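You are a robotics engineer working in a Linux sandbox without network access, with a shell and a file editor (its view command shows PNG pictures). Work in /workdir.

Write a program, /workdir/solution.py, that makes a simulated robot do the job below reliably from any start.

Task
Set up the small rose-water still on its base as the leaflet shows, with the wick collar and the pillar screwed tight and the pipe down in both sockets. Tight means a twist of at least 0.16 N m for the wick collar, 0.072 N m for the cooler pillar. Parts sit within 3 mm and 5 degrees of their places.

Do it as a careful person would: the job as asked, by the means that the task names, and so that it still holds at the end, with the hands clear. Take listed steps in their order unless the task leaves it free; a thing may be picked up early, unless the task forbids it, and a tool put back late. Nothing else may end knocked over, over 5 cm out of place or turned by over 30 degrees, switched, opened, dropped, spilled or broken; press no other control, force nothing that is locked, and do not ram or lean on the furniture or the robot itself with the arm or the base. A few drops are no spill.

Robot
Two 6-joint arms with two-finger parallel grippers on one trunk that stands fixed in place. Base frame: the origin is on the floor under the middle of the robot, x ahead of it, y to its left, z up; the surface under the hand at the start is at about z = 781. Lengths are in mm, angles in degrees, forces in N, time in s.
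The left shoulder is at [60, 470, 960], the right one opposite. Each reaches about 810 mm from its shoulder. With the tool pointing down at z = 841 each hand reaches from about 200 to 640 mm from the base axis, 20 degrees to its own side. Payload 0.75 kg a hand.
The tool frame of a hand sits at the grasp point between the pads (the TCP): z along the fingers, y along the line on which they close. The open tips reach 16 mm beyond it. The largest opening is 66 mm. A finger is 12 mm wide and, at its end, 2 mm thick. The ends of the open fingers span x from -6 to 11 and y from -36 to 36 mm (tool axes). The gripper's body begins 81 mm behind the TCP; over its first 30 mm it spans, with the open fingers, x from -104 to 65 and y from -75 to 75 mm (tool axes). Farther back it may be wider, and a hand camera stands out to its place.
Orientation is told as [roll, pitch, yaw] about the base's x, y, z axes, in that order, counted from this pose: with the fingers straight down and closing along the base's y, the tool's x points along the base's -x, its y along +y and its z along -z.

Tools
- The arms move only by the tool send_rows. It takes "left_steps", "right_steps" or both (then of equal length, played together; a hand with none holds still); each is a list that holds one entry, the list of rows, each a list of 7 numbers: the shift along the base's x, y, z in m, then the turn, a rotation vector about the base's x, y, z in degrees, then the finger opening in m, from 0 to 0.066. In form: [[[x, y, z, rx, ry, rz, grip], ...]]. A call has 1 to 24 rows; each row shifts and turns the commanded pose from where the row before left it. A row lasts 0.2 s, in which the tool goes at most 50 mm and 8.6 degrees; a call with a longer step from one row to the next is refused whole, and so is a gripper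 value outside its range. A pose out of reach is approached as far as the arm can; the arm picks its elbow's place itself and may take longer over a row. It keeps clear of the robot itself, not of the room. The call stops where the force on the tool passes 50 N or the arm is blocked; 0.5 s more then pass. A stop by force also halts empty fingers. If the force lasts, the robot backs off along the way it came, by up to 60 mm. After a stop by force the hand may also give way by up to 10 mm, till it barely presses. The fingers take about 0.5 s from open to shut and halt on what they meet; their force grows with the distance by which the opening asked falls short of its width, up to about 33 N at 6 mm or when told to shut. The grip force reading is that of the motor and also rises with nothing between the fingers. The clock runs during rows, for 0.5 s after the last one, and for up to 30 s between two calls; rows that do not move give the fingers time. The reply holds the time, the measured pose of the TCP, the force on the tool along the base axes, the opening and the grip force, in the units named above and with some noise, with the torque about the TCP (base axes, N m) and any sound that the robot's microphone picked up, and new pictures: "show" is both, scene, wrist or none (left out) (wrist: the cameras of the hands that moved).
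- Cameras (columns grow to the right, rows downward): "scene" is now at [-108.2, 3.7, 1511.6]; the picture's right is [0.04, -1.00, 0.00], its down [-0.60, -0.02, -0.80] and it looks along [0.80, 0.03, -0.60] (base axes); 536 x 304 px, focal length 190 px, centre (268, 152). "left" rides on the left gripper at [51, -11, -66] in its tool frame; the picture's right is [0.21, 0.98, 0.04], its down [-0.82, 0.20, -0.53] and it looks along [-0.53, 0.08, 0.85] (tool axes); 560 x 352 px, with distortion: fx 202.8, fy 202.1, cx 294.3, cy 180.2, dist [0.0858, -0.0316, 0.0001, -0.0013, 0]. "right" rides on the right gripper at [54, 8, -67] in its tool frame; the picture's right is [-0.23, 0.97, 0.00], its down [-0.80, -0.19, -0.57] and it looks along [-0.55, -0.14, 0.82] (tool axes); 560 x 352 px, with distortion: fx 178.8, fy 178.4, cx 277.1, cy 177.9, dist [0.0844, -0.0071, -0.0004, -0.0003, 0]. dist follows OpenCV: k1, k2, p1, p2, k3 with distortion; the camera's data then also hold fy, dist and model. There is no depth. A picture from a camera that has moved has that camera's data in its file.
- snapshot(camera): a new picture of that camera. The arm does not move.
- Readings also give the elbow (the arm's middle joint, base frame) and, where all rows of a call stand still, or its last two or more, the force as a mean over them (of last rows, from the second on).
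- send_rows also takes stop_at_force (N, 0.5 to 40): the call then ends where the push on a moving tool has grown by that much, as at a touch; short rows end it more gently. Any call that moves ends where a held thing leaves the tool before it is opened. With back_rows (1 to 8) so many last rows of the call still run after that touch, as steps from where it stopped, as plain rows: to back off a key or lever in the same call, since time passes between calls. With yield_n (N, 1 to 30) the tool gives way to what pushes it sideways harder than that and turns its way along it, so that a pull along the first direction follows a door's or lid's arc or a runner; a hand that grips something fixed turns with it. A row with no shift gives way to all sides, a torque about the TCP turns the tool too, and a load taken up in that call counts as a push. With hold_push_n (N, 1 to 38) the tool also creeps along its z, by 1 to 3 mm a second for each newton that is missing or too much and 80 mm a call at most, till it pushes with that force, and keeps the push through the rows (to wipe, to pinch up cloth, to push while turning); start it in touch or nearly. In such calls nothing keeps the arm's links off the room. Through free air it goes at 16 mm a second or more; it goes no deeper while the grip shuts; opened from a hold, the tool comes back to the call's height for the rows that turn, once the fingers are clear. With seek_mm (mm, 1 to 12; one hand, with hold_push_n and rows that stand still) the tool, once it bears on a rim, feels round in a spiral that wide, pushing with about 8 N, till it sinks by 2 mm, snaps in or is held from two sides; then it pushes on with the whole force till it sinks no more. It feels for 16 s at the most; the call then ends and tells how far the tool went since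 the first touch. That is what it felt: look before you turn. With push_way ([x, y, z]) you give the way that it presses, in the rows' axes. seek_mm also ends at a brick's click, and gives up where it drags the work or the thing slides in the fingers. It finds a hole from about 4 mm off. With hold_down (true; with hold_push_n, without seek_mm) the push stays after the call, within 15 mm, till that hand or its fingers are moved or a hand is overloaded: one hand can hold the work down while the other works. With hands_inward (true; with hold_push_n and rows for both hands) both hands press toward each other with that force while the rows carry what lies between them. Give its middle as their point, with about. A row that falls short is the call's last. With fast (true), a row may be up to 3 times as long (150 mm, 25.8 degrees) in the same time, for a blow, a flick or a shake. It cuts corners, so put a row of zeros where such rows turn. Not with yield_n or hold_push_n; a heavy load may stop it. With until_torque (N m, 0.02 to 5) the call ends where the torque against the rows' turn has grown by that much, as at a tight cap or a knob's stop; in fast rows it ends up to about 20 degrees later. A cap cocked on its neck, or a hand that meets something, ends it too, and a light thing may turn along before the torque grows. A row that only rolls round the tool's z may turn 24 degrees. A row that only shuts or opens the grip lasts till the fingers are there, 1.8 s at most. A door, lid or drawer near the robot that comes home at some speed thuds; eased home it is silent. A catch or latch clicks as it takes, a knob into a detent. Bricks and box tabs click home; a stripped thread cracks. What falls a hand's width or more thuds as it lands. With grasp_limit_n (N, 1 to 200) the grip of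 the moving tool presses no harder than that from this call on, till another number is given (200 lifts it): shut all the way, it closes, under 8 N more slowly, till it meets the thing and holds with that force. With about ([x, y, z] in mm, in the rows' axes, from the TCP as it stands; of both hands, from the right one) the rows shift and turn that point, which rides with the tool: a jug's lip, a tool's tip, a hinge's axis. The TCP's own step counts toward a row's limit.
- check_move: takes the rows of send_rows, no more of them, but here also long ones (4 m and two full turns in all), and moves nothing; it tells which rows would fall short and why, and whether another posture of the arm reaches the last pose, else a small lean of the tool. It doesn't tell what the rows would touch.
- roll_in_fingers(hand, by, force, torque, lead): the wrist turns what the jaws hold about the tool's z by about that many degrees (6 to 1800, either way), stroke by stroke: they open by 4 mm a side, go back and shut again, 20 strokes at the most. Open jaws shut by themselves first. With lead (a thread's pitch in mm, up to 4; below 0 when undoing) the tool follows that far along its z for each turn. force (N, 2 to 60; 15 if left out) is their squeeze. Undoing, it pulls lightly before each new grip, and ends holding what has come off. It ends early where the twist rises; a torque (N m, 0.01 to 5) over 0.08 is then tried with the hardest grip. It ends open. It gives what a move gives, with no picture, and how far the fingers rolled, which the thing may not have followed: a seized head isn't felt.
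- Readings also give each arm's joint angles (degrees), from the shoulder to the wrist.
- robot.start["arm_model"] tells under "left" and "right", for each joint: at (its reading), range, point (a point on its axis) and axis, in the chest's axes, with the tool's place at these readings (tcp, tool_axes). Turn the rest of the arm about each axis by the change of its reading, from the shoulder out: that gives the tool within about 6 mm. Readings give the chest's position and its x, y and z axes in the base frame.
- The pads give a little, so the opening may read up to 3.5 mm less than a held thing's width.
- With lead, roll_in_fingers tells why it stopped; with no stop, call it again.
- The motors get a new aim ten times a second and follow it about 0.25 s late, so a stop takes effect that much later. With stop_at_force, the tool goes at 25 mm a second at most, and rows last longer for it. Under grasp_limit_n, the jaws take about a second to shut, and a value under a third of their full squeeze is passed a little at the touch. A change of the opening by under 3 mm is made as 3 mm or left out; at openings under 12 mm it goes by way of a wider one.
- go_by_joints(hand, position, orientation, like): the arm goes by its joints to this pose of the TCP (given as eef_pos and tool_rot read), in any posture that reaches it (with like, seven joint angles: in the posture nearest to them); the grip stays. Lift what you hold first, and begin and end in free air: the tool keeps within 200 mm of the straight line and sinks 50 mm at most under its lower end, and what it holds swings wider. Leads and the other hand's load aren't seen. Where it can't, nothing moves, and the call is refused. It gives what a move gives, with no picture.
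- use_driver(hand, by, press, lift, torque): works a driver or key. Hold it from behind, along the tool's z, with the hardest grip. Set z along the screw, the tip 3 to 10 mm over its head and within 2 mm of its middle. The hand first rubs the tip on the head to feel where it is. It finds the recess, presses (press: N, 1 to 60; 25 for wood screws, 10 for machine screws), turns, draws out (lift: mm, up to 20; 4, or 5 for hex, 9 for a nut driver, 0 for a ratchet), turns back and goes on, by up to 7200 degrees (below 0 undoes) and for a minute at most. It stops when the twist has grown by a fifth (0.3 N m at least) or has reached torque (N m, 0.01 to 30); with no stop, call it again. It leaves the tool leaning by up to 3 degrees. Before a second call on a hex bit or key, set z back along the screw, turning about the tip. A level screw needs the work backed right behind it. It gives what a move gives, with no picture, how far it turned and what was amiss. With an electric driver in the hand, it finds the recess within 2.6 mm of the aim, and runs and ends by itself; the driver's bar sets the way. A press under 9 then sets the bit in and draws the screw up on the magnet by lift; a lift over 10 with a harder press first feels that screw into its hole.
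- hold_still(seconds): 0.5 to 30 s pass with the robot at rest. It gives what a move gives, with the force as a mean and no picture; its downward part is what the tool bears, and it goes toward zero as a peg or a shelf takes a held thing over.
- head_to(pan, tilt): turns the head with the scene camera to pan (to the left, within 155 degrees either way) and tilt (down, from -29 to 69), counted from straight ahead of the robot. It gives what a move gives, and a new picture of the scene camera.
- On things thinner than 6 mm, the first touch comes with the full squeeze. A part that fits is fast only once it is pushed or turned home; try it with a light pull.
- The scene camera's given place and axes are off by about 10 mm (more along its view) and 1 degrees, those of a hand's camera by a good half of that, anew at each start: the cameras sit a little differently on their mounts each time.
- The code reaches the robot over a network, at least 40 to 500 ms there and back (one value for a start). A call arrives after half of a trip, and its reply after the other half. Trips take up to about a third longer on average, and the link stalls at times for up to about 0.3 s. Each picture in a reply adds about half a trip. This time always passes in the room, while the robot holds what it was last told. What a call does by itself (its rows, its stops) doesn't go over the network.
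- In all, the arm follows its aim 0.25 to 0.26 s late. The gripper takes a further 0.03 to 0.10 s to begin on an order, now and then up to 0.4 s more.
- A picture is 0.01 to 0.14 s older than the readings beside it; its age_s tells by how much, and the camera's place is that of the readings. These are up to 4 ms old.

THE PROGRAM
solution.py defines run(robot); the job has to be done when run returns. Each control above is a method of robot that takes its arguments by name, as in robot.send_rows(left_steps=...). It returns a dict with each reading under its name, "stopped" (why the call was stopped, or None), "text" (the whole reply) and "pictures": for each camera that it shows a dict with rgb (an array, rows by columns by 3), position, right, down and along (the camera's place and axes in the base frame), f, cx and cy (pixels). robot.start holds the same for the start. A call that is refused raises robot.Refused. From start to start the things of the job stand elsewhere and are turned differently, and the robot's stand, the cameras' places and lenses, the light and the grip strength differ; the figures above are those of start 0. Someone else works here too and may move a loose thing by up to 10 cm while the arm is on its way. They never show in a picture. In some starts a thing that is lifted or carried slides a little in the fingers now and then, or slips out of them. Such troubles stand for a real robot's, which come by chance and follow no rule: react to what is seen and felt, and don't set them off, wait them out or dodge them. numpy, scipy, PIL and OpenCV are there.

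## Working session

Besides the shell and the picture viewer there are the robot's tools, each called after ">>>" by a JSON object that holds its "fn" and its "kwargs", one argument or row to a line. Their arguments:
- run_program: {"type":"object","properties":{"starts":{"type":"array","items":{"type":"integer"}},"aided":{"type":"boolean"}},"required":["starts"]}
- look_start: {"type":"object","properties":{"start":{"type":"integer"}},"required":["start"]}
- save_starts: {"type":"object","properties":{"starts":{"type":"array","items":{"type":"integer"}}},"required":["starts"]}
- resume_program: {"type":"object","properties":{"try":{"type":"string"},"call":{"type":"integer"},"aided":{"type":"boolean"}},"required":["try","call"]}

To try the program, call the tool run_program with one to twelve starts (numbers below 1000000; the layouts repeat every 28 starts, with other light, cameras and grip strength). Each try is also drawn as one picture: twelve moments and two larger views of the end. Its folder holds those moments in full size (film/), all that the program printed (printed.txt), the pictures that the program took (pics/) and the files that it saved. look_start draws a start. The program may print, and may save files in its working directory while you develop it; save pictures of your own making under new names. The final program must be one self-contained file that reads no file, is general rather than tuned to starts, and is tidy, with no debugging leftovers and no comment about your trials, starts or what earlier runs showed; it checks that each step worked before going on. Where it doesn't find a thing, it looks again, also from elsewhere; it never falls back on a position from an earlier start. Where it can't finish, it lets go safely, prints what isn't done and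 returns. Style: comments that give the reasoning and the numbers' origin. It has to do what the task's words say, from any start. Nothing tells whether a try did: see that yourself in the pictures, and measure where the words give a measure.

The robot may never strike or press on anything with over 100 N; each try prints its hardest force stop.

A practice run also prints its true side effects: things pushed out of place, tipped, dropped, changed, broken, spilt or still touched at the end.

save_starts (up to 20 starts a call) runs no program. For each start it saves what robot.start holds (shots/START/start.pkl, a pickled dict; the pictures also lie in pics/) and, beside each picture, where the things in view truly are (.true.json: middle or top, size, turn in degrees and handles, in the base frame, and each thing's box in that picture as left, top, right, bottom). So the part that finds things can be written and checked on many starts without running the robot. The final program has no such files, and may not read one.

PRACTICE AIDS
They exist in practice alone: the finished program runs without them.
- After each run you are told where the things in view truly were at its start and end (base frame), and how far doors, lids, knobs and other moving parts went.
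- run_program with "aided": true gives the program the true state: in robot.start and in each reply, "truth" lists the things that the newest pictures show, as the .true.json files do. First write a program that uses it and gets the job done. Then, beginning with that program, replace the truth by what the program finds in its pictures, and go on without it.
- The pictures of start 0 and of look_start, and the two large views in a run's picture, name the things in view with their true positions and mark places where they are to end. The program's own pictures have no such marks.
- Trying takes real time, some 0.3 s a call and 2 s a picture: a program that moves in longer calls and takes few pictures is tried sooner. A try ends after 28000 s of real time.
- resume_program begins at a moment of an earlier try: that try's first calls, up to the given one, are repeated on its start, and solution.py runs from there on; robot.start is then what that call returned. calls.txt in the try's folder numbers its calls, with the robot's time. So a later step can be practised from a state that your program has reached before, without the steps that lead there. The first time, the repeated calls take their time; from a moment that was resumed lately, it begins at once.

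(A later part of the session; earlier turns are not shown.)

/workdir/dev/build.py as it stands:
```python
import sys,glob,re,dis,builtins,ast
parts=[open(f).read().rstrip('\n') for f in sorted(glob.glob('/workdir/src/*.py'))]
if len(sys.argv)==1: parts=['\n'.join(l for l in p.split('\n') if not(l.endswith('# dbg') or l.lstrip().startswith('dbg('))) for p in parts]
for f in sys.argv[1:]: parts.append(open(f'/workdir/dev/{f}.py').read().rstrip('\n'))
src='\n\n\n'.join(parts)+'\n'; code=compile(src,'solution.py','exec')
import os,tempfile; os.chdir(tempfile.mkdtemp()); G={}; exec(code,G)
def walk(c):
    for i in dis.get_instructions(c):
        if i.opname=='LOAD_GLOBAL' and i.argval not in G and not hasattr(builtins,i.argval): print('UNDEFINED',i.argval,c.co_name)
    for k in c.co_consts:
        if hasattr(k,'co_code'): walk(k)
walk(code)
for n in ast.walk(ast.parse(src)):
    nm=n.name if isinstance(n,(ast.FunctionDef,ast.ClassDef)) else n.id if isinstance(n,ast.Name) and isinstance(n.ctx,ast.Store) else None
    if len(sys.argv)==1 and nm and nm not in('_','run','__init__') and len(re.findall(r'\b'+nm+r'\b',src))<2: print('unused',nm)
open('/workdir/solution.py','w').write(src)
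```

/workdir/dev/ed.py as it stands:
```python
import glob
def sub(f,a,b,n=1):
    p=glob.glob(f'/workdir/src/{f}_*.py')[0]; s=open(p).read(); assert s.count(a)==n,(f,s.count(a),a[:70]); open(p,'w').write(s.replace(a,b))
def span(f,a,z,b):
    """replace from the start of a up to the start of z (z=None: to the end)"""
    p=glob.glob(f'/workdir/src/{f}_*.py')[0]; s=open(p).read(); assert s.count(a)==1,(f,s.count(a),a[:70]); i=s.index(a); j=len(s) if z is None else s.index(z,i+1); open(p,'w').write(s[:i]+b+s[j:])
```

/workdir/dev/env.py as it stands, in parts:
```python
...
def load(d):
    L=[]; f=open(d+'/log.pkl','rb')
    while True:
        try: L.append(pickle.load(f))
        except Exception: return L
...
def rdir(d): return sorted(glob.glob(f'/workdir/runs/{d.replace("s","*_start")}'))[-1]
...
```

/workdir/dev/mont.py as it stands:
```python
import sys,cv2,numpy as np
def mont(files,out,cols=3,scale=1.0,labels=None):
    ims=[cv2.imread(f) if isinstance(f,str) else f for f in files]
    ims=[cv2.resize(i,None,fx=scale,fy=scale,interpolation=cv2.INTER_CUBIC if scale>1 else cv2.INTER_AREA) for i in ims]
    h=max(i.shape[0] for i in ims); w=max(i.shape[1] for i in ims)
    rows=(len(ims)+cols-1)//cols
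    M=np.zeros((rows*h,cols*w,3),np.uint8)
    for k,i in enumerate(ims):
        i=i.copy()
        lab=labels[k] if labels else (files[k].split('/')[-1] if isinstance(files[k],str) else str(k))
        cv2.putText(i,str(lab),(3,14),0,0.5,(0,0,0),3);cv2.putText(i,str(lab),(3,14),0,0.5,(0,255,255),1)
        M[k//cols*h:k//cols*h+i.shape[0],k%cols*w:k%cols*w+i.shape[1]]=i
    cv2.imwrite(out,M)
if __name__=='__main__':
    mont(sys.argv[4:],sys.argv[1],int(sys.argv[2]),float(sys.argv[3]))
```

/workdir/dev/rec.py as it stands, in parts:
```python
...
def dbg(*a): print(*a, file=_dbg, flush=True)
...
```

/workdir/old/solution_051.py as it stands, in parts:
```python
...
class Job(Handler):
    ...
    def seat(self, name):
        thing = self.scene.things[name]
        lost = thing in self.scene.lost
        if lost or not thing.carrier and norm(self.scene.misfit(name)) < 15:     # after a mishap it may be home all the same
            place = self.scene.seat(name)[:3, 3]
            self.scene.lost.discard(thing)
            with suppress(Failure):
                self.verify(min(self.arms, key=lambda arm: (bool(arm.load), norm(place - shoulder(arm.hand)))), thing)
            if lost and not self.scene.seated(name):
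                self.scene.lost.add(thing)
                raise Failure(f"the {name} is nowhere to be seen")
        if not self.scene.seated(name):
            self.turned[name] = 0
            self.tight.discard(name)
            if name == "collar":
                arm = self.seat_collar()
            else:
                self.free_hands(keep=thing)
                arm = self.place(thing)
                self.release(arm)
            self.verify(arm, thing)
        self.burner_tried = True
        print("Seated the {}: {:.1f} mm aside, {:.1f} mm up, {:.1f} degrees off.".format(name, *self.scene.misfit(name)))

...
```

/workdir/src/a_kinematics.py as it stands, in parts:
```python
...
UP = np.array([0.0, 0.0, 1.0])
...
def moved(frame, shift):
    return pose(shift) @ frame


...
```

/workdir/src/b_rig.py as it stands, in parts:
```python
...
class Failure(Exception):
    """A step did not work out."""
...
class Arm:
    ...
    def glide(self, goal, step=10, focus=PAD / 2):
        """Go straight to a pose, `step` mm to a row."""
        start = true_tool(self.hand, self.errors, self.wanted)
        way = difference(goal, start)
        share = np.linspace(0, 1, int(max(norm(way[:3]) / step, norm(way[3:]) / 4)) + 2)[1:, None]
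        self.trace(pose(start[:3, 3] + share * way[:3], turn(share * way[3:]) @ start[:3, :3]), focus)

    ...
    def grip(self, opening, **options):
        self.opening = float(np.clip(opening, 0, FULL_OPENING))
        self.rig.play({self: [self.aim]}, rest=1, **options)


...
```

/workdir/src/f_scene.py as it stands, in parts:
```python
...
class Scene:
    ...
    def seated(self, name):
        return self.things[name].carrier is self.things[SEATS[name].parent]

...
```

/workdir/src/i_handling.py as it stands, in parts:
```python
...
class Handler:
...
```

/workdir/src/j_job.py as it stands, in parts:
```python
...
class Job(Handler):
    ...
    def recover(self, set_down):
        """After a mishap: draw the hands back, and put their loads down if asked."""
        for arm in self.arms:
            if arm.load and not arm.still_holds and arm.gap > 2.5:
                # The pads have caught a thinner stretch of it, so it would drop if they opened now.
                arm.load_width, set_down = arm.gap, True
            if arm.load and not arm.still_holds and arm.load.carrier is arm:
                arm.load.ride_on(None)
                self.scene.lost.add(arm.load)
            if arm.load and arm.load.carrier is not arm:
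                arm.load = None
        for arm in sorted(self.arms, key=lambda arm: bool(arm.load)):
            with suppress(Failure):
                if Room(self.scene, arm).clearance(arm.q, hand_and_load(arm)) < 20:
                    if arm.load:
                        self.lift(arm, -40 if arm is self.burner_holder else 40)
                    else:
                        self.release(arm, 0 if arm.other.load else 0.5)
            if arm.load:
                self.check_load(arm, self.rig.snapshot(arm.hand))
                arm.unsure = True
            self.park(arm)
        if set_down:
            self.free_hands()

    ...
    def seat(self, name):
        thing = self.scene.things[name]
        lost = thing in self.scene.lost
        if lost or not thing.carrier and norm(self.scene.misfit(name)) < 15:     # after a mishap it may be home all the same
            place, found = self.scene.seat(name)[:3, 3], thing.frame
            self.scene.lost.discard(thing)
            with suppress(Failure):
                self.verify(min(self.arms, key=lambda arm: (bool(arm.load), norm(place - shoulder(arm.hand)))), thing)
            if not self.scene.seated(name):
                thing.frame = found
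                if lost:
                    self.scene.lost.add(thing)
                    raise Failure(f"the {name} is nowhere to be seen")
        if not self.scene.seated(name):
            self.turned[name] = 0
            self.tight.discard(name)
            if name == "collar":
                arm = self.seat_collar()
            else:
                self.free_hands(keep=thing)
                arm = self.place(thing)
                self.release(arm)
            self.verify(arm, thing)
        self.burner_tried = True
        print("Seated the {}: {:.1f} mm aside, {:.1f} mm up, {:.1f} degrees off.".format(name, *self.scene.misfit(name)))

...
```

```bash
cd /workdir && awk '/^== recover drum call 1087/,0' runs/055_start228/dbg.txt | grep -v "^ *above\|^ *down\|pivot\|check base" | cut -c1-150 | head -110; grep -n "def review" -A48 src/f_scene.py
```

```text
== recover drum call 1087 t 1823.8
   inhand pipe 0.59 227 [-0.5  0.  -0.5  0.3 -1.3 -0.1]
   review base 0.68 9183 [-1.3 -3.1  0.2 -0.  -0.   0. ]
   review burner 0.0 0 [ 0.  0.  0.  0.  0. -0.]
   review collar 0.0 0 [-0. -0.  0.  0. -0.  0.]
   review ring 0.66 3670 [-0.3 -0.6  0.  -0.3 -0.2 -0. ]
   review pot 0.65 3062 [ 0.4 -1.2 -0.  -0.8 -0.9 -0. ]
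   review basket 0.0 0 [ 0. -0. -0.  0.  0. -0.]
   review head 0.59 1246 [-1.9 -0.2 -0.4 -0.6  0.3 -0. ]
   review pillar 0.73 148 [-0.   0.3  0.2 -0.  -0.3  0. ]
   review bottle 0.0 0 [-0.  0.  0. -0. -0.  0.]
   review funnel 0.0 0 [ 0.  0. -0.  0.  0. -0.]
   review drum 0.35 267 [ 0.6  0.7 -0.  -0.1 -0.6 -1.5]
   found? drum [ 478. -275.  825.] 0.0 0.09 1.0 False False
   found? drum [ 487. -276.  825.] 0.0 0.091 1.0 False False
   found? drum [846. 457. 805.] 30.0 0.103 0.54 False False
   found? drum [833. 511. 810.] 28.0 0.077 0.43 False False
   found? drum [840. 511. 806.] 28.0 0.084 0.45 False False
   found? drum [746. 559. 800.] 44.0 0.064 0.39 False False
   found? drum [842. 503. 805.] 29.0 0.084 0.47 False False
   found? drum [ 478. -274.  824.] 0.0 0.089 1.0 False False
   find drum [0.   0.   0.   0.   0.1  0.   0.06 0.1 ]
== seat drum call 1117 t 1878.3
  meet 16.1 [ 368. -152. 1044.] 14.0
pipe 30.4 [('right', 17, 91), ('left', 17, 91)]
  meet 16.6 [ 352. -139.  982.] 57.0
   inhand pipe 0.56 224 [-1.1 -0.2 -0.   0.2 -0.7  0.2]
   sight pipe 0.59 2059 [ 0.6  0.5  0.   1.4  0.9 -0.2]
     TRUE 1132 pipe [  29.  -133.4  -29.1] yaw 49 tilt 58 base 479,-92,-88
   check pipe 0.74 649 [ 0.2 -0.3  0.5 -0.7 -0.3 -0.2]
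   check pipe 0.77 618 [-0.  -0.8 -1.  -0.7 -0.2  0.1]
   approach [ 0.6  0.   1.3  0.3 -0.3 -0.2] [-1.7, 5.3, 1.4]
   grip 16.2 16.7 31.9
   inhand pipe 0.7 338 [ 0.4  0.1  0.1  0.3 -1.2  0. ]
   inhand pipe 0.71 335 [-0.3  0.2 -0.1 -0.   0.   0.1]
     TRUE 1157 pipe [-384.3  -47.9 -194.1] yaw -25 tilt 88 base 479,-92,-88
drum 0.1 [('right', 21, 10)]
   check drum 0.03 1153 [ 0.2 -0.  -0.1 -0.   0.  -0. ]
FAIL drum the drum is not where it was 1176
== recover drum call 1176 t 2031.9
   review base 0.65 25729 [-0.3  0.5  1.8 -0.  -0.   0.2]
   review burner 0.0 0 [-0. -0.  0. -0.  0. -0.]
   review collar 0.0 0 [ 0.  0.  0.  0. -0. -0.]
   review ring 0.64 7084 [-0.  -0.7 -0.4  0.1 -0.3  0. ]
   review pot 0.62 5852 [-0.6 -0.7 -0.4  0.2 -0.1  0. ]
   review basket 0.35 493 [-2.1 -6.6 -0.7 -2.8 -4.3 -0.3]
   review head 0.54 1786 [-1.2 -1.3 -0.8 -0.8  0.9  0. ]
   review pillar 0.52 1837 [-0.8  0.5 -0.4  0.2  0.7  0. ]
   review bottle 0.53 4071 [ 0.4 -0.   0.8 -0.6 -0.1 -0. ]
   review funnel 0.5 2510 [ 0.4  0.1  0.3 -1.1  0.1 -0. ]
   review drum 0.1 4696 [ 12.8   6.6  -1.4  -8.9  -8.8 -14.2]
   review pipe 0.79 2576 [-0.2 -1.2 -2.9  0.6  2.1 -0. ]
   found? drum [839. 464. 808.] 33.0 0.063 0.41 False False
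   found? drum [836. 510. 810.] 31.0 0.073 0.45 False False
   found? drum [842. 467. 806.] 26.0 0.062 0.41 False False
   find drum [-0.  0.  0.  0.  0.  0.  0.]
== seat drum call 1223 t 2108.0
   verify drum 0.31 1620 [ 3.2  1.  12.2]
     TRUE 1227 drum [-9.1  0.7 -0.6] yaw -15 tilt 2 base 479,-92,-88
   verify drum 0.34 2775 [ 2.7 -0.9  9.7]
     TRUE 1230 drum [-9.1  0.7 -0.6] yaw -15 tilt 2 base 479,-92,-88
   verify drum 0.35 3764 [ 3.4 -1.7 10.5]
     TRUE 1233 drum [-9.1  0.7 -0.6] yaw -15 tilt 2 base 479,-92,-88
FAIL drum the drum is nowhere to be seen 1233
== recover drum call 1233 t 2168.1
   review base 0.64 28028 [ 0.2 -0.2  0.7  0.  -0.  -0.1]
   review burner 0.0 0 [ 0. -0. -0.  0.  0.  0.]
   review collar 0.0 0 [ 0.  0.  0.  0.  0. -0.]
   review ring 0.6 9028 [ 0.1 -0.6 -0.5  0.3 -0.4  0. ]
   review pot 0.59 7786 [-0.4 -0.9 -0.6  0.2 -0.4  0. ]
   review basket 0.34 778 [  2.5 -10.2  -0.7  -4.6  -7.   -0.3]
   review head 0.53 2923 [-1.7 -2.1 -1.1 -1.1  1.  -0. ]
   review pillar 0.49 1950 [-0.7 -0.4 -0.  -0.3  0.6 -0. ]
   review bottle 0.57 4201 [ 0.8  0.4  0.7 -0.2 -0.3  0. ]
   review funnel 0.56 2365 [ 0.2  0.1  0.3 -0.7  0.3  0. ]
   review pipe 0.75 2710 [-0.   0.1 -0.3 -0.   0.3  0. ]
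   found? drum [ 504. -174.  939.] 7.0 0.087 0.4 False False
   found? drum [ 504. -175.  941.] 3.0 0.163 0.53 False False
   found? drum [ 504. -175.  940.] 2.0 0.168 0.53 False False
   found? drum [ 504. -175.  941.] 3.0 0.16 0.52 False False
   found? drum [ 504. -173.  939.] 0.0 0.151 0.5 False False
   found? drum [ 504. -175.  941.] 3.0 0.16 0.53 False False
   found? drum [ 504. -175.  941.] 4.0 0.157 0.52 False False
   found? drum [854. 456. 799.] 32.0 0.067 0.43 False False
   found? drum [844. 453. 805.] 33.0 0.064 0.41 False False
   find drum [0.12 0.16 0.   0.   0.   0.   0.   0.  ]
== seat drum call 1280 t 2242.9
   verify drum 0.57 1848 [5.  1.3 8.8]
     TRUE 1284 drum [-9.1  0.7 -0.6] yaw -15 tilt 2 base 479,-92,-88
   verify drum 0.28 2724 [ 3.2 -6.8 10.5]
     TRUE 1288 drum [-9.1  0.7 -0.6] yaw -15 tilt 2 base 479,-92,-88
   verify drum 0.48 3860 [ 3.1  0.8 10.4]
     TRUE 1290 drum [-9.1  0.7 -0.6] yaw -15 tilt 2 base 479,-92,-88
drum 0.1 [('right', 21, 10)]
   check drum 0.59 1167 [ 0.3  0.1  0.4  0.1 -0.2 -3.3]
   check drum 0.62 1274 [-0.1 -0.2  0.3  0.1 -0.1 -0.5]
   approach [-0.9 -0.3  0.8 -0.5  0.4  0.7] [-4.1, -2.9, 0.2]
   grip 21.5 21.0 31.8
   inhand drum 0.68 1074 [-1.4  0.2  0.2 -0.2 -1.4  0.5]
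   vantage [-26.  27.   7.] 0.4 1.0
   inhand drum 0.72 1019 [-0.7  0.9  0.1 -0.4 -0.5  0.1]
   bearer pillar [ 0.1  0.   0.   0.  -0.   0. ]
   inhand drum 0.71 1027 [-0.7 -0.  -0.1 -0.2 -0.7  0.1]
   bearer pillar [ 0.   0.1  0.   0.   0.  -0. ]
   sight drum 0.6 2530 [ 2.6  0.9 -2.2 -1.4  0.1 -0.3]
     TRUE 1316 drum [-0.1  1.4 46.4] yaw 0 tilt 1 base 479,-92,-88
   near drum [  0.69 426.8 ] [-0.2  0.1  0.   0.   0.   0. ]
   near pillar [  0.73 248.82] [ 0.2  0.  -0.1 -0.   0.  -0. ]
   spot [228, 188, 197] off [ 0.4  2.1 47.8  0.3 -0.4 -0.3]
     TRUE 1321 drum [-0.2 -1.6 30.4] yaw 1 tilt 1 base 479,-92,-88
293:    def review(self, views, arms, sought):
294-        """Check all things that no hand has against new pictures, and search for those that are gone."""
295-        things = [thing for thing in self.things.values() if thing.carrier not in arms]
296-        for thing in (thing for thing in things if thing.root not in self.lost):
297-            before, lean, yaw = thing.frame, 0 if thing.name == "base" else 2, 0 if thing.shape.round else 3
298-            spread = np.array([2, 2, 2, lean, lean, yaw])
299-            share, length = match(thing, views, spread, 5 * spread, self.others(thing), axes=before[:3, :3])
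300-            dbg("   review", thing.name, round(share, 2), round(length), difference(thing.frame, before).round(1))
301-            # A thing that is hardly in sight is taken to have stayed, except the one that was not got hold of.
302-            benefit = -25 if thing is sought and not thing.carrier else 40
303-            if length * (share - max(PRESENT[thing.name], SURE)) + benefit < 0 and not self.covered(thing):
304-                self.lost.add(thing)
305-            # The close look at a part in its seat counts for more than these far ones, unless it has clearly moved.
306-            seen = merit(share, length) > 15 and not self.covered(thing)
307-            if seen and (not thing.carrier or norm(difference(thing.frame, before)) > 8):
308-                thing.ride_on(None)
309-            else:
310-                thing.frame = before
311-        for thing in (thing for thing in things if thing in self.lost):
312-            thing.ride_on(None)
313-            self.find(thing, views)
314-        if self.things["base"] in self.lost:
315-            raise Failure("the base is nowhere to be seen")
```

```bash
cd /workdir/dev && python3 - <<'E'
from ed import *
sub('j','''            place = self.scene.seat(name)[:3, 3]
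''','''            place, found = self.scene.seat(name)[:3, 3], thing.frame
''')
sub('j','''            if lost and not self.scene.seated(name):
                self.scene.lost.add(thing)
                raise Failure(f"the {name} is nowhere to be seen")
''','''            if not self.scene.seated(name):
                thing.frame = found
                if lost:
                    self.scene.lost.add(thing)
                    raise Failure(f"the {name} is nowhere to be seen")
''')
E
cat > x28.py <<'E'
def _steps(job, plain=Job.open_steps):
    goal = {'234': 'collar', '226': 'pot', '128': 'pot', '130': 'collar'}.get(os.getcwd().split('start')[-1])
    return [] if goal and job.scene.things and job.scene.seated(goal) else plain(job)
Job.open_steps = _steps
E
cd .. && python3 dev/build.py rec x28
```

```text
(no output)
```

>>> {"fn": "resume_program", "kwargs": {
  "try": "055_start234",
  "call": 47,
  "aided": true
}}

```text
start 234: the program ran to its end; ended at 369 s after 126 calls; force stops 0; side effects: rs burner is still touched; picture: runs/056_start234/film.png
truly, at the start (base frame, mm): still base middle [518.0, 142.0, 795.0], turned -111.0 degrees; spirit burner middle [444.0, 423.0, 820.0], turned -7.0 degrees; stove ring middle [501.0, 560.0, 837.0], turned -152.0 degrees; still pot middle [375.0, 558.0, 844.0], turned -5.0 degrees; petal basket middle [355.0, 439.0, 832.0], turned -104.0 degrees; onion head middle [547.0, 434.0, 842.0], turned 93.0 degrees; receiver bottle middle [441.0, -306.0, 838.0], turned -97.0 degrees; drip funnel middle [342.0, -123.0, 798.0], turned 141.0 degrees; cooler drum middle [521.0, -143.0, 832.0], turned -85.0 degrees; swan neck pipe middle [633.0, -192.0, 824.0], turned -85.0 degrees; wick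 collar middle [407.0, -206.0, 813.0], turned 19.0 degrees; cooler pillar middle [566.0, -271.0, 864.0], turned -168.0 degrees; still cooler board middle [521.0, -201.0, 803.0], turned -85.0 degrees; still pot board middle [449.0, 518.0, 790.0], turned -85.0 degrees
truly, at the end (base frame, mm): still base middle [519.0, 142.0, 795.0], turned -111.0 degrees; spirit burner middle [606.0, -167.0, 1091.0], turned -91.0 degrees; stove ring middle [501.0, 560.0, 837.0], turned -152.0 degrees; still pot middle [375.0, 558.0, 844.0], turned -5.0 degrees; petal basket middle [355.0, 439.0, 832.0], turned -104.0 degrees; onion head middle [547.0, 434.0, 842.0], turned 93.0 degrees; receiver bottle middle [441.0, -306.0, 838.0], turned -97.0 degrees; drip funnel middle [342.0, -123.0, 798.0], turned 141.0 degrees; cooler drum middle [521.0, -143.0, 832.0], turned -85.0 degrees; swan neck pipe middle [633.0, -192.0, 824.0], turned -85.0 degrees; wick collar middle [607.0, -154.0, 1115.0], turned -54.0 degrees; cooler pillar middle [566.0, -271.0, 864.0], turned -168.0 degrees; still cooler board middle [521.0, -201.0, 803.0], turned -85.0 degrees; leaflet middle [846.0, -137.0, 911.0], turned -92.0 degrees; still pot board middle [449.0, 518.0, 790.0], turned -85.0 degrees
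truly, parts that move: kitchen scale tare button slides from 0 (shut) to 2 (open) mm: -0 at the start, -0 to -0 on the way, -0 at the end
Seated the collar: 0.0 mm aside, 4.2 mm up, 0.0 degrees off.
The still is set up.
```

>>> {"fn": "resume_program", "kwargs": {
  "try": "055_start234",
  "call": 58,
  "aided": true
}}

```text
start 234: the program crashed; ended at 138 s after 0 calls; force stops 0; side effects: rs wick is still touched; picture: runs/057_start234/film.png
truly, at the start (base frame, mm): still base middle [518.0, 142.0, 795.0], turned -111.0 degrees; spirit burner middle [444.0, 423.0, 820.0], turned -7.0 degrees; stove ring middle [501.0, 560.0, 837.0], turned -152.0 degrees; still pot middle [375.0, 558.0, 844.0], turned -5.0 degrees; petal basket middle [355.0, 439.0, 832.0], turned -104.0 degrees; onion head middle [547.0, 434.0, 842.0], turned 93.0 degrees; receiver bottle middle [441.0, -306.0, 838.0], turned -97.0 degrees; drip funnel middle [342.0, -123.0, 798.0], turned 141.0 degrees; cooler drum middle [521.0, -143.0, 832.0], turned -85.0 degrees; swan neck pipe middle [633.0, -192.0, 824.0], turned -85.0 degrees; wick collar middle [407.0, -206.0, 813.0], turned 19.0 degrees; cooler pillar middle [566.0, -271.0, 864.0], turned -168.0 degrees; still cooler board middle [521.0, -201.0, 803.0], turned -85.0 degrees; still pot board middle [449.0, 518.0, 790.0], turned -85.0 degrees
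truly, at the end (base frame, mm): still base middle [518.0, 142.0, 795.0], turned -111.0 degrees; spirit burner middle [544.0, 211.0, 809.0], turned -118.0 degrees; stove ring middle [501.0, 560.0, 837.0], turned -152.0 degrees; still pot middle [375.0, 558.0, 844.0], turned -5.0 degrees; petal basket middle [355.0, 439.0, 832.0], turned -104.0 degrees; onion head middle [547.0, 434.0, 842.0], turned 93.0 degrees; receiver bottle middle [441.0, -306.0, 838.0], turned -97.0 degrees; drip funnel middle [342.0, -123.0, 798.0], turned 141.0 degrees; cooler drum middle [521.0, -143.0, 832.0], turned -85.0 degrees; swan neck pipe middle [633.0, -192.0, 824.0], turned -85.0 degrees; wick collar middle [409.0, -205.0, 853.0], turned 19.0 degrees; cooler pillar middle [566.0, -271.0, 864.0], turned -168.0 degrees; still cooler board middle [521.0, -201.0, 803.0], turned -85.0 degrees; still pot board middle [449.0, 518.0, 790.0], turned -85.0 degrees; leaflet middle [846.0, -137.0, 911.0], turned -92.0 degrees
Traceback (most recent call last):
  File "solution.py", line 2500, in run
    job.work()
    ~~~~~~~~^^
  File "solution.py", line 2472, in work
    self.explore()
    ~~~~~~~~~~~~^^
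  File "solution.py", line 2552, in _explore
    S = pickle.load(open(f, 'rb'))
EOFError: Ran out of input
```

```bash
cd /workdir && find runs -name 'st_*.pkl' -size 0 | head; ls -la runs/056_start234 runs/057_start234 | head -40; df -h . | tail -1
```

```text
runs/033_start1/st_0014.pkl
runs/033_start4/st_0014.pkl
runs/033_start9/st_0014.pkl
runs/039_start3/st_0052.pkl
runs/039_start17/st_0078.pkl
runs/033_start13/st_0014.pkl
runs/033_start18/st_0014.pkl
runs/033_start3/st_0014.pkl
runs/056_start234:
total 18700
drwxr-xr-x   4 agent agent     4096 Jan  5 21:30 .
drwxr-xr-x 180 agent agent     4096 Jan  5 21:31 ..
-rw-r--r--   1 agent agent     3629 Jan  1  1970 calls.txt
-rw-r--r--   1 agent agent     4493 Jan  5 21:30 dbg.txt
drwxr-xr-x   2 agent agent     4096 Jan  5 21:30 film
-rw-r--r--   1 agent agent  1980709 Jan  1  1970 film.png
-rw-r--r--   1 agent agent 16946602 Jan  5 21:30 log.pkl
drwxr-xr-x   2 agent agent     4096 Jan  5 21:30 pics
-rw-r--r--   1 agent agent       82 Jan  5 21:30 printed.txt
-rw-r--r--   1 agent agent   142963 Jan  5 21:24 solution.py
-rw-r--r--   1 agent agent    17221 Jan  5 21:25 st_0049.pkl
-rw-r--r--   1 agent agent    18318 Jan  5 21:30 st_0172.pkl

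runs/057_start234:
total 1512
drwxr-xr-x   3 agent agent    4096 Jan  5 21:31 .
drwxr-xr-x 180 agent agent    4096 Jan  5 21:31 ..
-rw-r--r--   1 agent agent    1165 Jan  1  1970 calls.txt
-rw-r--r--   1 agent agent       0 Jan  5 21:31 dbg.txt
drwxr-xr-x   2 agent agent    4096 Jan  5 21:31 film
-rw-r--r--   1 agent agent 1372858 Jan  1  1970 film.png
-rw-r--r--   1 agent agent    5555 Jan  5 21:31 log.pkl
-rw-r--r--   1 agent agent     508 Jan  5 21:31 printed.txt
-rw-r--r--   1 agent agent  142963 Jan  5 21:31 solution.py
/dev/vda        252G   19G   63G  23% /
```

```bash
cd /workdir && find runs -name 'st_*.pkl' -size 0 -delete; cd dev; python3 - <<'E'
from env import *
L=load(rdir('057s234')); r=L[0][2]
print(r['time_s'],r['right_eef_pos'],r['right_finger_gap'],r['right_grip_force'],r.get('stopped'))
print([t for t in r['truth'] if 'collar' in t['name']])
E
```

```text
138.0 [410.9, -209.5, 859.0] 29.1 33.2 None
[{'name': 'wick collar', 'centre': [409.0, -205.0, 853.0], 'size': [30.0, 29.0, 26.0], 'yaw': 19.0, 'tilt': 0, 'foot_top_z': [840.0, 866.0]}]
```

```bash
cd /workdir && cat > dev/x29.py <<'E'
_once = []
def _grasp(job, arm, thing, hold, width, rise=0.5, plain=Handler.grasp):
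    plain(job, arm, thing, hold, width, rise)
    if thing.name == 'collar' and not _once:
        _once.append(1); arm.load = None; start = arm.tool
        arm.grip(40)
        for _ in range(3): arm.glide(moved(start, 16.5 * UP), 5)
        arm.grip(0); arm.glide(moved(start, 30 * UP), 5, focus=None); arm.load = thing; dbg('faked slide', arm.gap)
Handler.grasp = _grasp
E
python3 dev/build.py rec x28 x29
```

```text
(no output)
```

>>> {"fn": "resume_program", "kwargs": {
  "try": "055_start234",
  "call": 47,
  "aided": true
}}

```text
start 234: the program ran to its end; ended at 493 s after 170 calls; force stops 0; side effects: rs burner is still touched; picture: runs/058_start234/film.png
truly, at the start (base frame, mm): still base middle [518.0, 142.0, 795.0], turned -111.0 degrees; spirit burner middle [444.0, 423.0, 820.0], turned -7.0 degrees; stove ring middle [501.0, 560.0, 837.0], turned -152.0 degrees; still pot middle [375.0, 558.0, 844.0], turned -5.0 degrees; petal basket middle [355.0, 439.0, 832.0], turned -104.0 degrees; onion head middle [547.0, 434.0, 842.0], turned 93.0 degrees; receiver bottle middle [441.0, -306.0, 838.0], turned -97.0 degrees; drip funnel middle [342.0, -123.0, 798.0], turned 141.0 degrees; cooler drum middle [521.0, -143.0, 832.0], turned -85.0 degrees; swan neck pipe middle [633.0, -192.0, 824.0], turned -85.0 degrees; wick collar middle [407.0, -206.0, 813.0], turned 19.0 degrees; cooler pillar middle [566.0, -271.0, 864.0], turned -168.0 degrees; still cooler board middle [521.0, -201.0, 803.0], turned -85.0 degrees; still pot board middle [449.0, 518.0, 790.0], turned -85.0 degrees
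truly, at the end (base frame, mm): still base middle [518.0, 142.0, 795.0], turned -111.0 degrees; spirit burner middle [579.0, -159.0, 1088.0], turned -151.0 degrees; stove ring middle [501.0, 560.0, 837.0], turned -152.0 degrees; still pot middle [375.0, 558.0, 844.0], turned -5.0 degrees; petal basket middle [355.0, 439.0, 832.0], turned -104.0 degrees; onion head middle [547.0, 434.0, 842.0], turned 93.0 degrees; receiver bottle middle [441.0, -306.0, 838.0], turned -97.0 degrees; drip funnel middle [342.0, -123.0, 798.0], turned 141.0 degrees; cooler drum middle [521.0, -143.0, 832.0], turned -85.0 degrees; swan neck pipe middle [633.0, -192.0, 824.0], turned -85.0 degrees; wick collar middle [580.0, -146.0, 1112.0], turned -121.0 degrees; cooler pillar middle [566.0, -271.0, 864.0], turned -168.0 degrees; still cooler board middle [521.0, -201.0, 803.0], turned -85.0 degrees; leaflet middle [846.0, -137.0, 911.0], turned -92.0 degrees; still pot board middle [449.0, 518.0, 790.0], turned -85.0 degrees
truly, parts that move: kitchen scale tare button slides from 0 (shut) to 2 (open) mm: -0 at the start, -0 to -0 on the way, -0 at the end
Starting over with the collar: the collar has slipped out of the fingers.
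Starting over with the collar: the collar has shifted in the fingers.
Seated the collar: 0.0 mm aside, 2.9 mm up, 0.0 degrees off.
The still is set up.
```

```bash
cd /workdir && grep -v "^ *above\|review\|check base" runs/058_start234/dbg.txt | cut -c1-140 | head -60
```

```text
resumed /workdir/runs/056_start234/st_0049.pkl
== seat collar call 51 t 115.3
collar 4.2 [('right', 29, 20)]
   check collar 0.59 347 [ 0.6 -0.4 -0.  -0.   0.  -0. ]
   gone? pillar 0.32 199
   check collar 0.62 392 [ 0.3 -0.   0.2 -0.   0.   0. ]
   approach [ 0.9  1.1  0.2 -0.1 -0.   0.2] [-0.2, -1.8, 4.4]
   grip 29.1 29.1 33.0
faked slide 6.4
FAIL collar the collar has slipped out of the fingers 68
== recover collar call 68 t 145.1
   inhand collar 0.29 190 [2.  0.  3.9 1.5 4.5 1.3]
   inhand collar 0.38 229 [ -4.2  -0.   15.7  -0.3 -37.4   3.2]
   inhand collar 0.3 217 [-0.7  0.1 -0.2 -0.1 -0.2  0.1]
   inhand collar 0.62 369 [12.5 -0.4  4.9  1.  40.3  2.1]
   sight collar 0.64 539 [-0.6 -2.2  0.1  1.1  2.3  0.4]
   sight collar 0.64 747 [-1.9 -0.8  0.2  0.3  1.8 -0.2]
     TRUE 86 collar dist-seat 243.4 yaw -141 tilt 38/0
FAIL collar the collar has shifted in the fingers 86
== recover collar call 86 t 207.5
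   inhand collar 0.58 352 [ 0.4  0.2 -0.3 -0.2  0.9  0.1]
== seat collar call 113 t 254.7
   inhand collar 0.73 359 [-0.4 -0.5  0.1  0.4 -0.7 -0.2]
   sight collar 0.53 443 [ 0.4 -1.  -0.3  0.9  0.8 -0. ]
   sight collar 0.55 639 [-0.5  0.2  0.3  0.6  0.1  0. ]
   sight collar 0.51 747 [-3.3  1.2 -1.2  0.  -0.5  0. ]
     TRUE 133 collar dist-seat 245.4 yaw 83 tilt 2/0
     TRUE 135 collar dist-seat 243.1 yaw 83 tilt 1/0
   down [ 0.2 11.1] [1.4, 3.4, 3.4]
   down [0.7 8.6] [1.6, 3.1, 4.0]
   down [0.4 6.5] [1.0, 1.9, 3.3]
   down [0.5 4.5] [0.7, 2.7, 4.1]
   down [1.5 1.9] [-2.4, -2.1, 3.9]
   down [0.6 1.9] [-8.3, -12.6, 3.9]
  meet 16.7 [460. 136. 928.] 33.0
burner 38.5 [('left', 51, 25), ('right', 51, 110)]
   check burner 0.63 546 [ 0.5  1.2 -0.8 -0.   0.  -0. ]
   check burner 0.6 542 [ 0.  -0.1  0.3 -0.  -0.  -0. ]
   approach [-0.5 -0.3 -1.7  0.2  0.3 -0.1] [2.3, -3.9, 4.3]
   grip 49.3 50.9 32.7
   inhand burner 0.61 453 [ 0.9 -0.2 -0.7 -0.3  0.9  0.1]
  meet 17.7 [ 414.  -46. 1035.] 28.0
   inhand burner 0.56 442 [-0.2 -0.4 -0.4  0.4  0.6 -0.2]
   check burner 0.48 310 [ 0.8 -1.2 -0.4 -0.3 -0.2 -0. ]
   check burner 0.5 323 [ 0.1 -0.3  0.2  0.1 -0.5  0.3]
   approach [ 0.7  0.1 -0.1 -0.2 -0.5  0. ] [-4.6, -3.4, 1.6]
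   grip 49.0 50.9 32.9
   inhand burner 0.53 313 [-0.5 -0.3  0.6 -0.1 -0.2  0.1]
collar 1.4 [('left', 29, 5)]
   check collar 0.57 252 [-0.7  1.7 -0.5 -0.  -0.  -0. ]
   check collar 0.56 281 [-0.2  0.2 -0.2  0.  -0.  -0. ]
   approach [-0.3  0.3 -0.9  0.2  0.1 -0. ] [-6.9, 9.3, 2.6]
   grip 28.2 29.1 32.5
   inhand collar 0.61 256 [-0.3 -0.1 -0.  -0.   0.4  0. ]
  meet 19.0 [ 441.   57. 1015.] 29.0
   inhand burner 0.49 331 [ 0.3 -0.3  0.2 -0.1  0.2  0.3]
   vantage [13.  8.  8.] 0.8 1.0
   inhand collar 0.51 266 [ 0.5 -0.2  1.1 -0.1 -1.7  0. ]
   check burner 0.68 667 [-1.2  0.4 -0.2  0.3 -1.1  0.7]
   inhand collar 0.5 263 [-0.2 -0.3  0.4  0.1 -0.3 -0. ]
```

```bash
cd /workdir/dev && python3 - <<'E'
from ed import *
sub('j','''                # The pads have caught a thinner stretch of it, so it would drop if they opened now.
                arm.load_width, set_down = arm.gap, True
''','''                # It has slid down by about the depth of the grip, and the pads have caught a thinner stretch of it.
                arm.load.frame, arm.load_width, set_down = moved(arm.load.frame, -15 * UP), arm.gap, True
''')
E
cd .. && python3 dev/build.py rec && mkdir -p old/src17 && cp src/*.py old/src17/ && rm -f runs/04[56]_start*/log.pkl; free -g | head -2
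```

```text
               total        used        free      shared  buff/cache   available
Mem:               3           0           3           0           0           3
```

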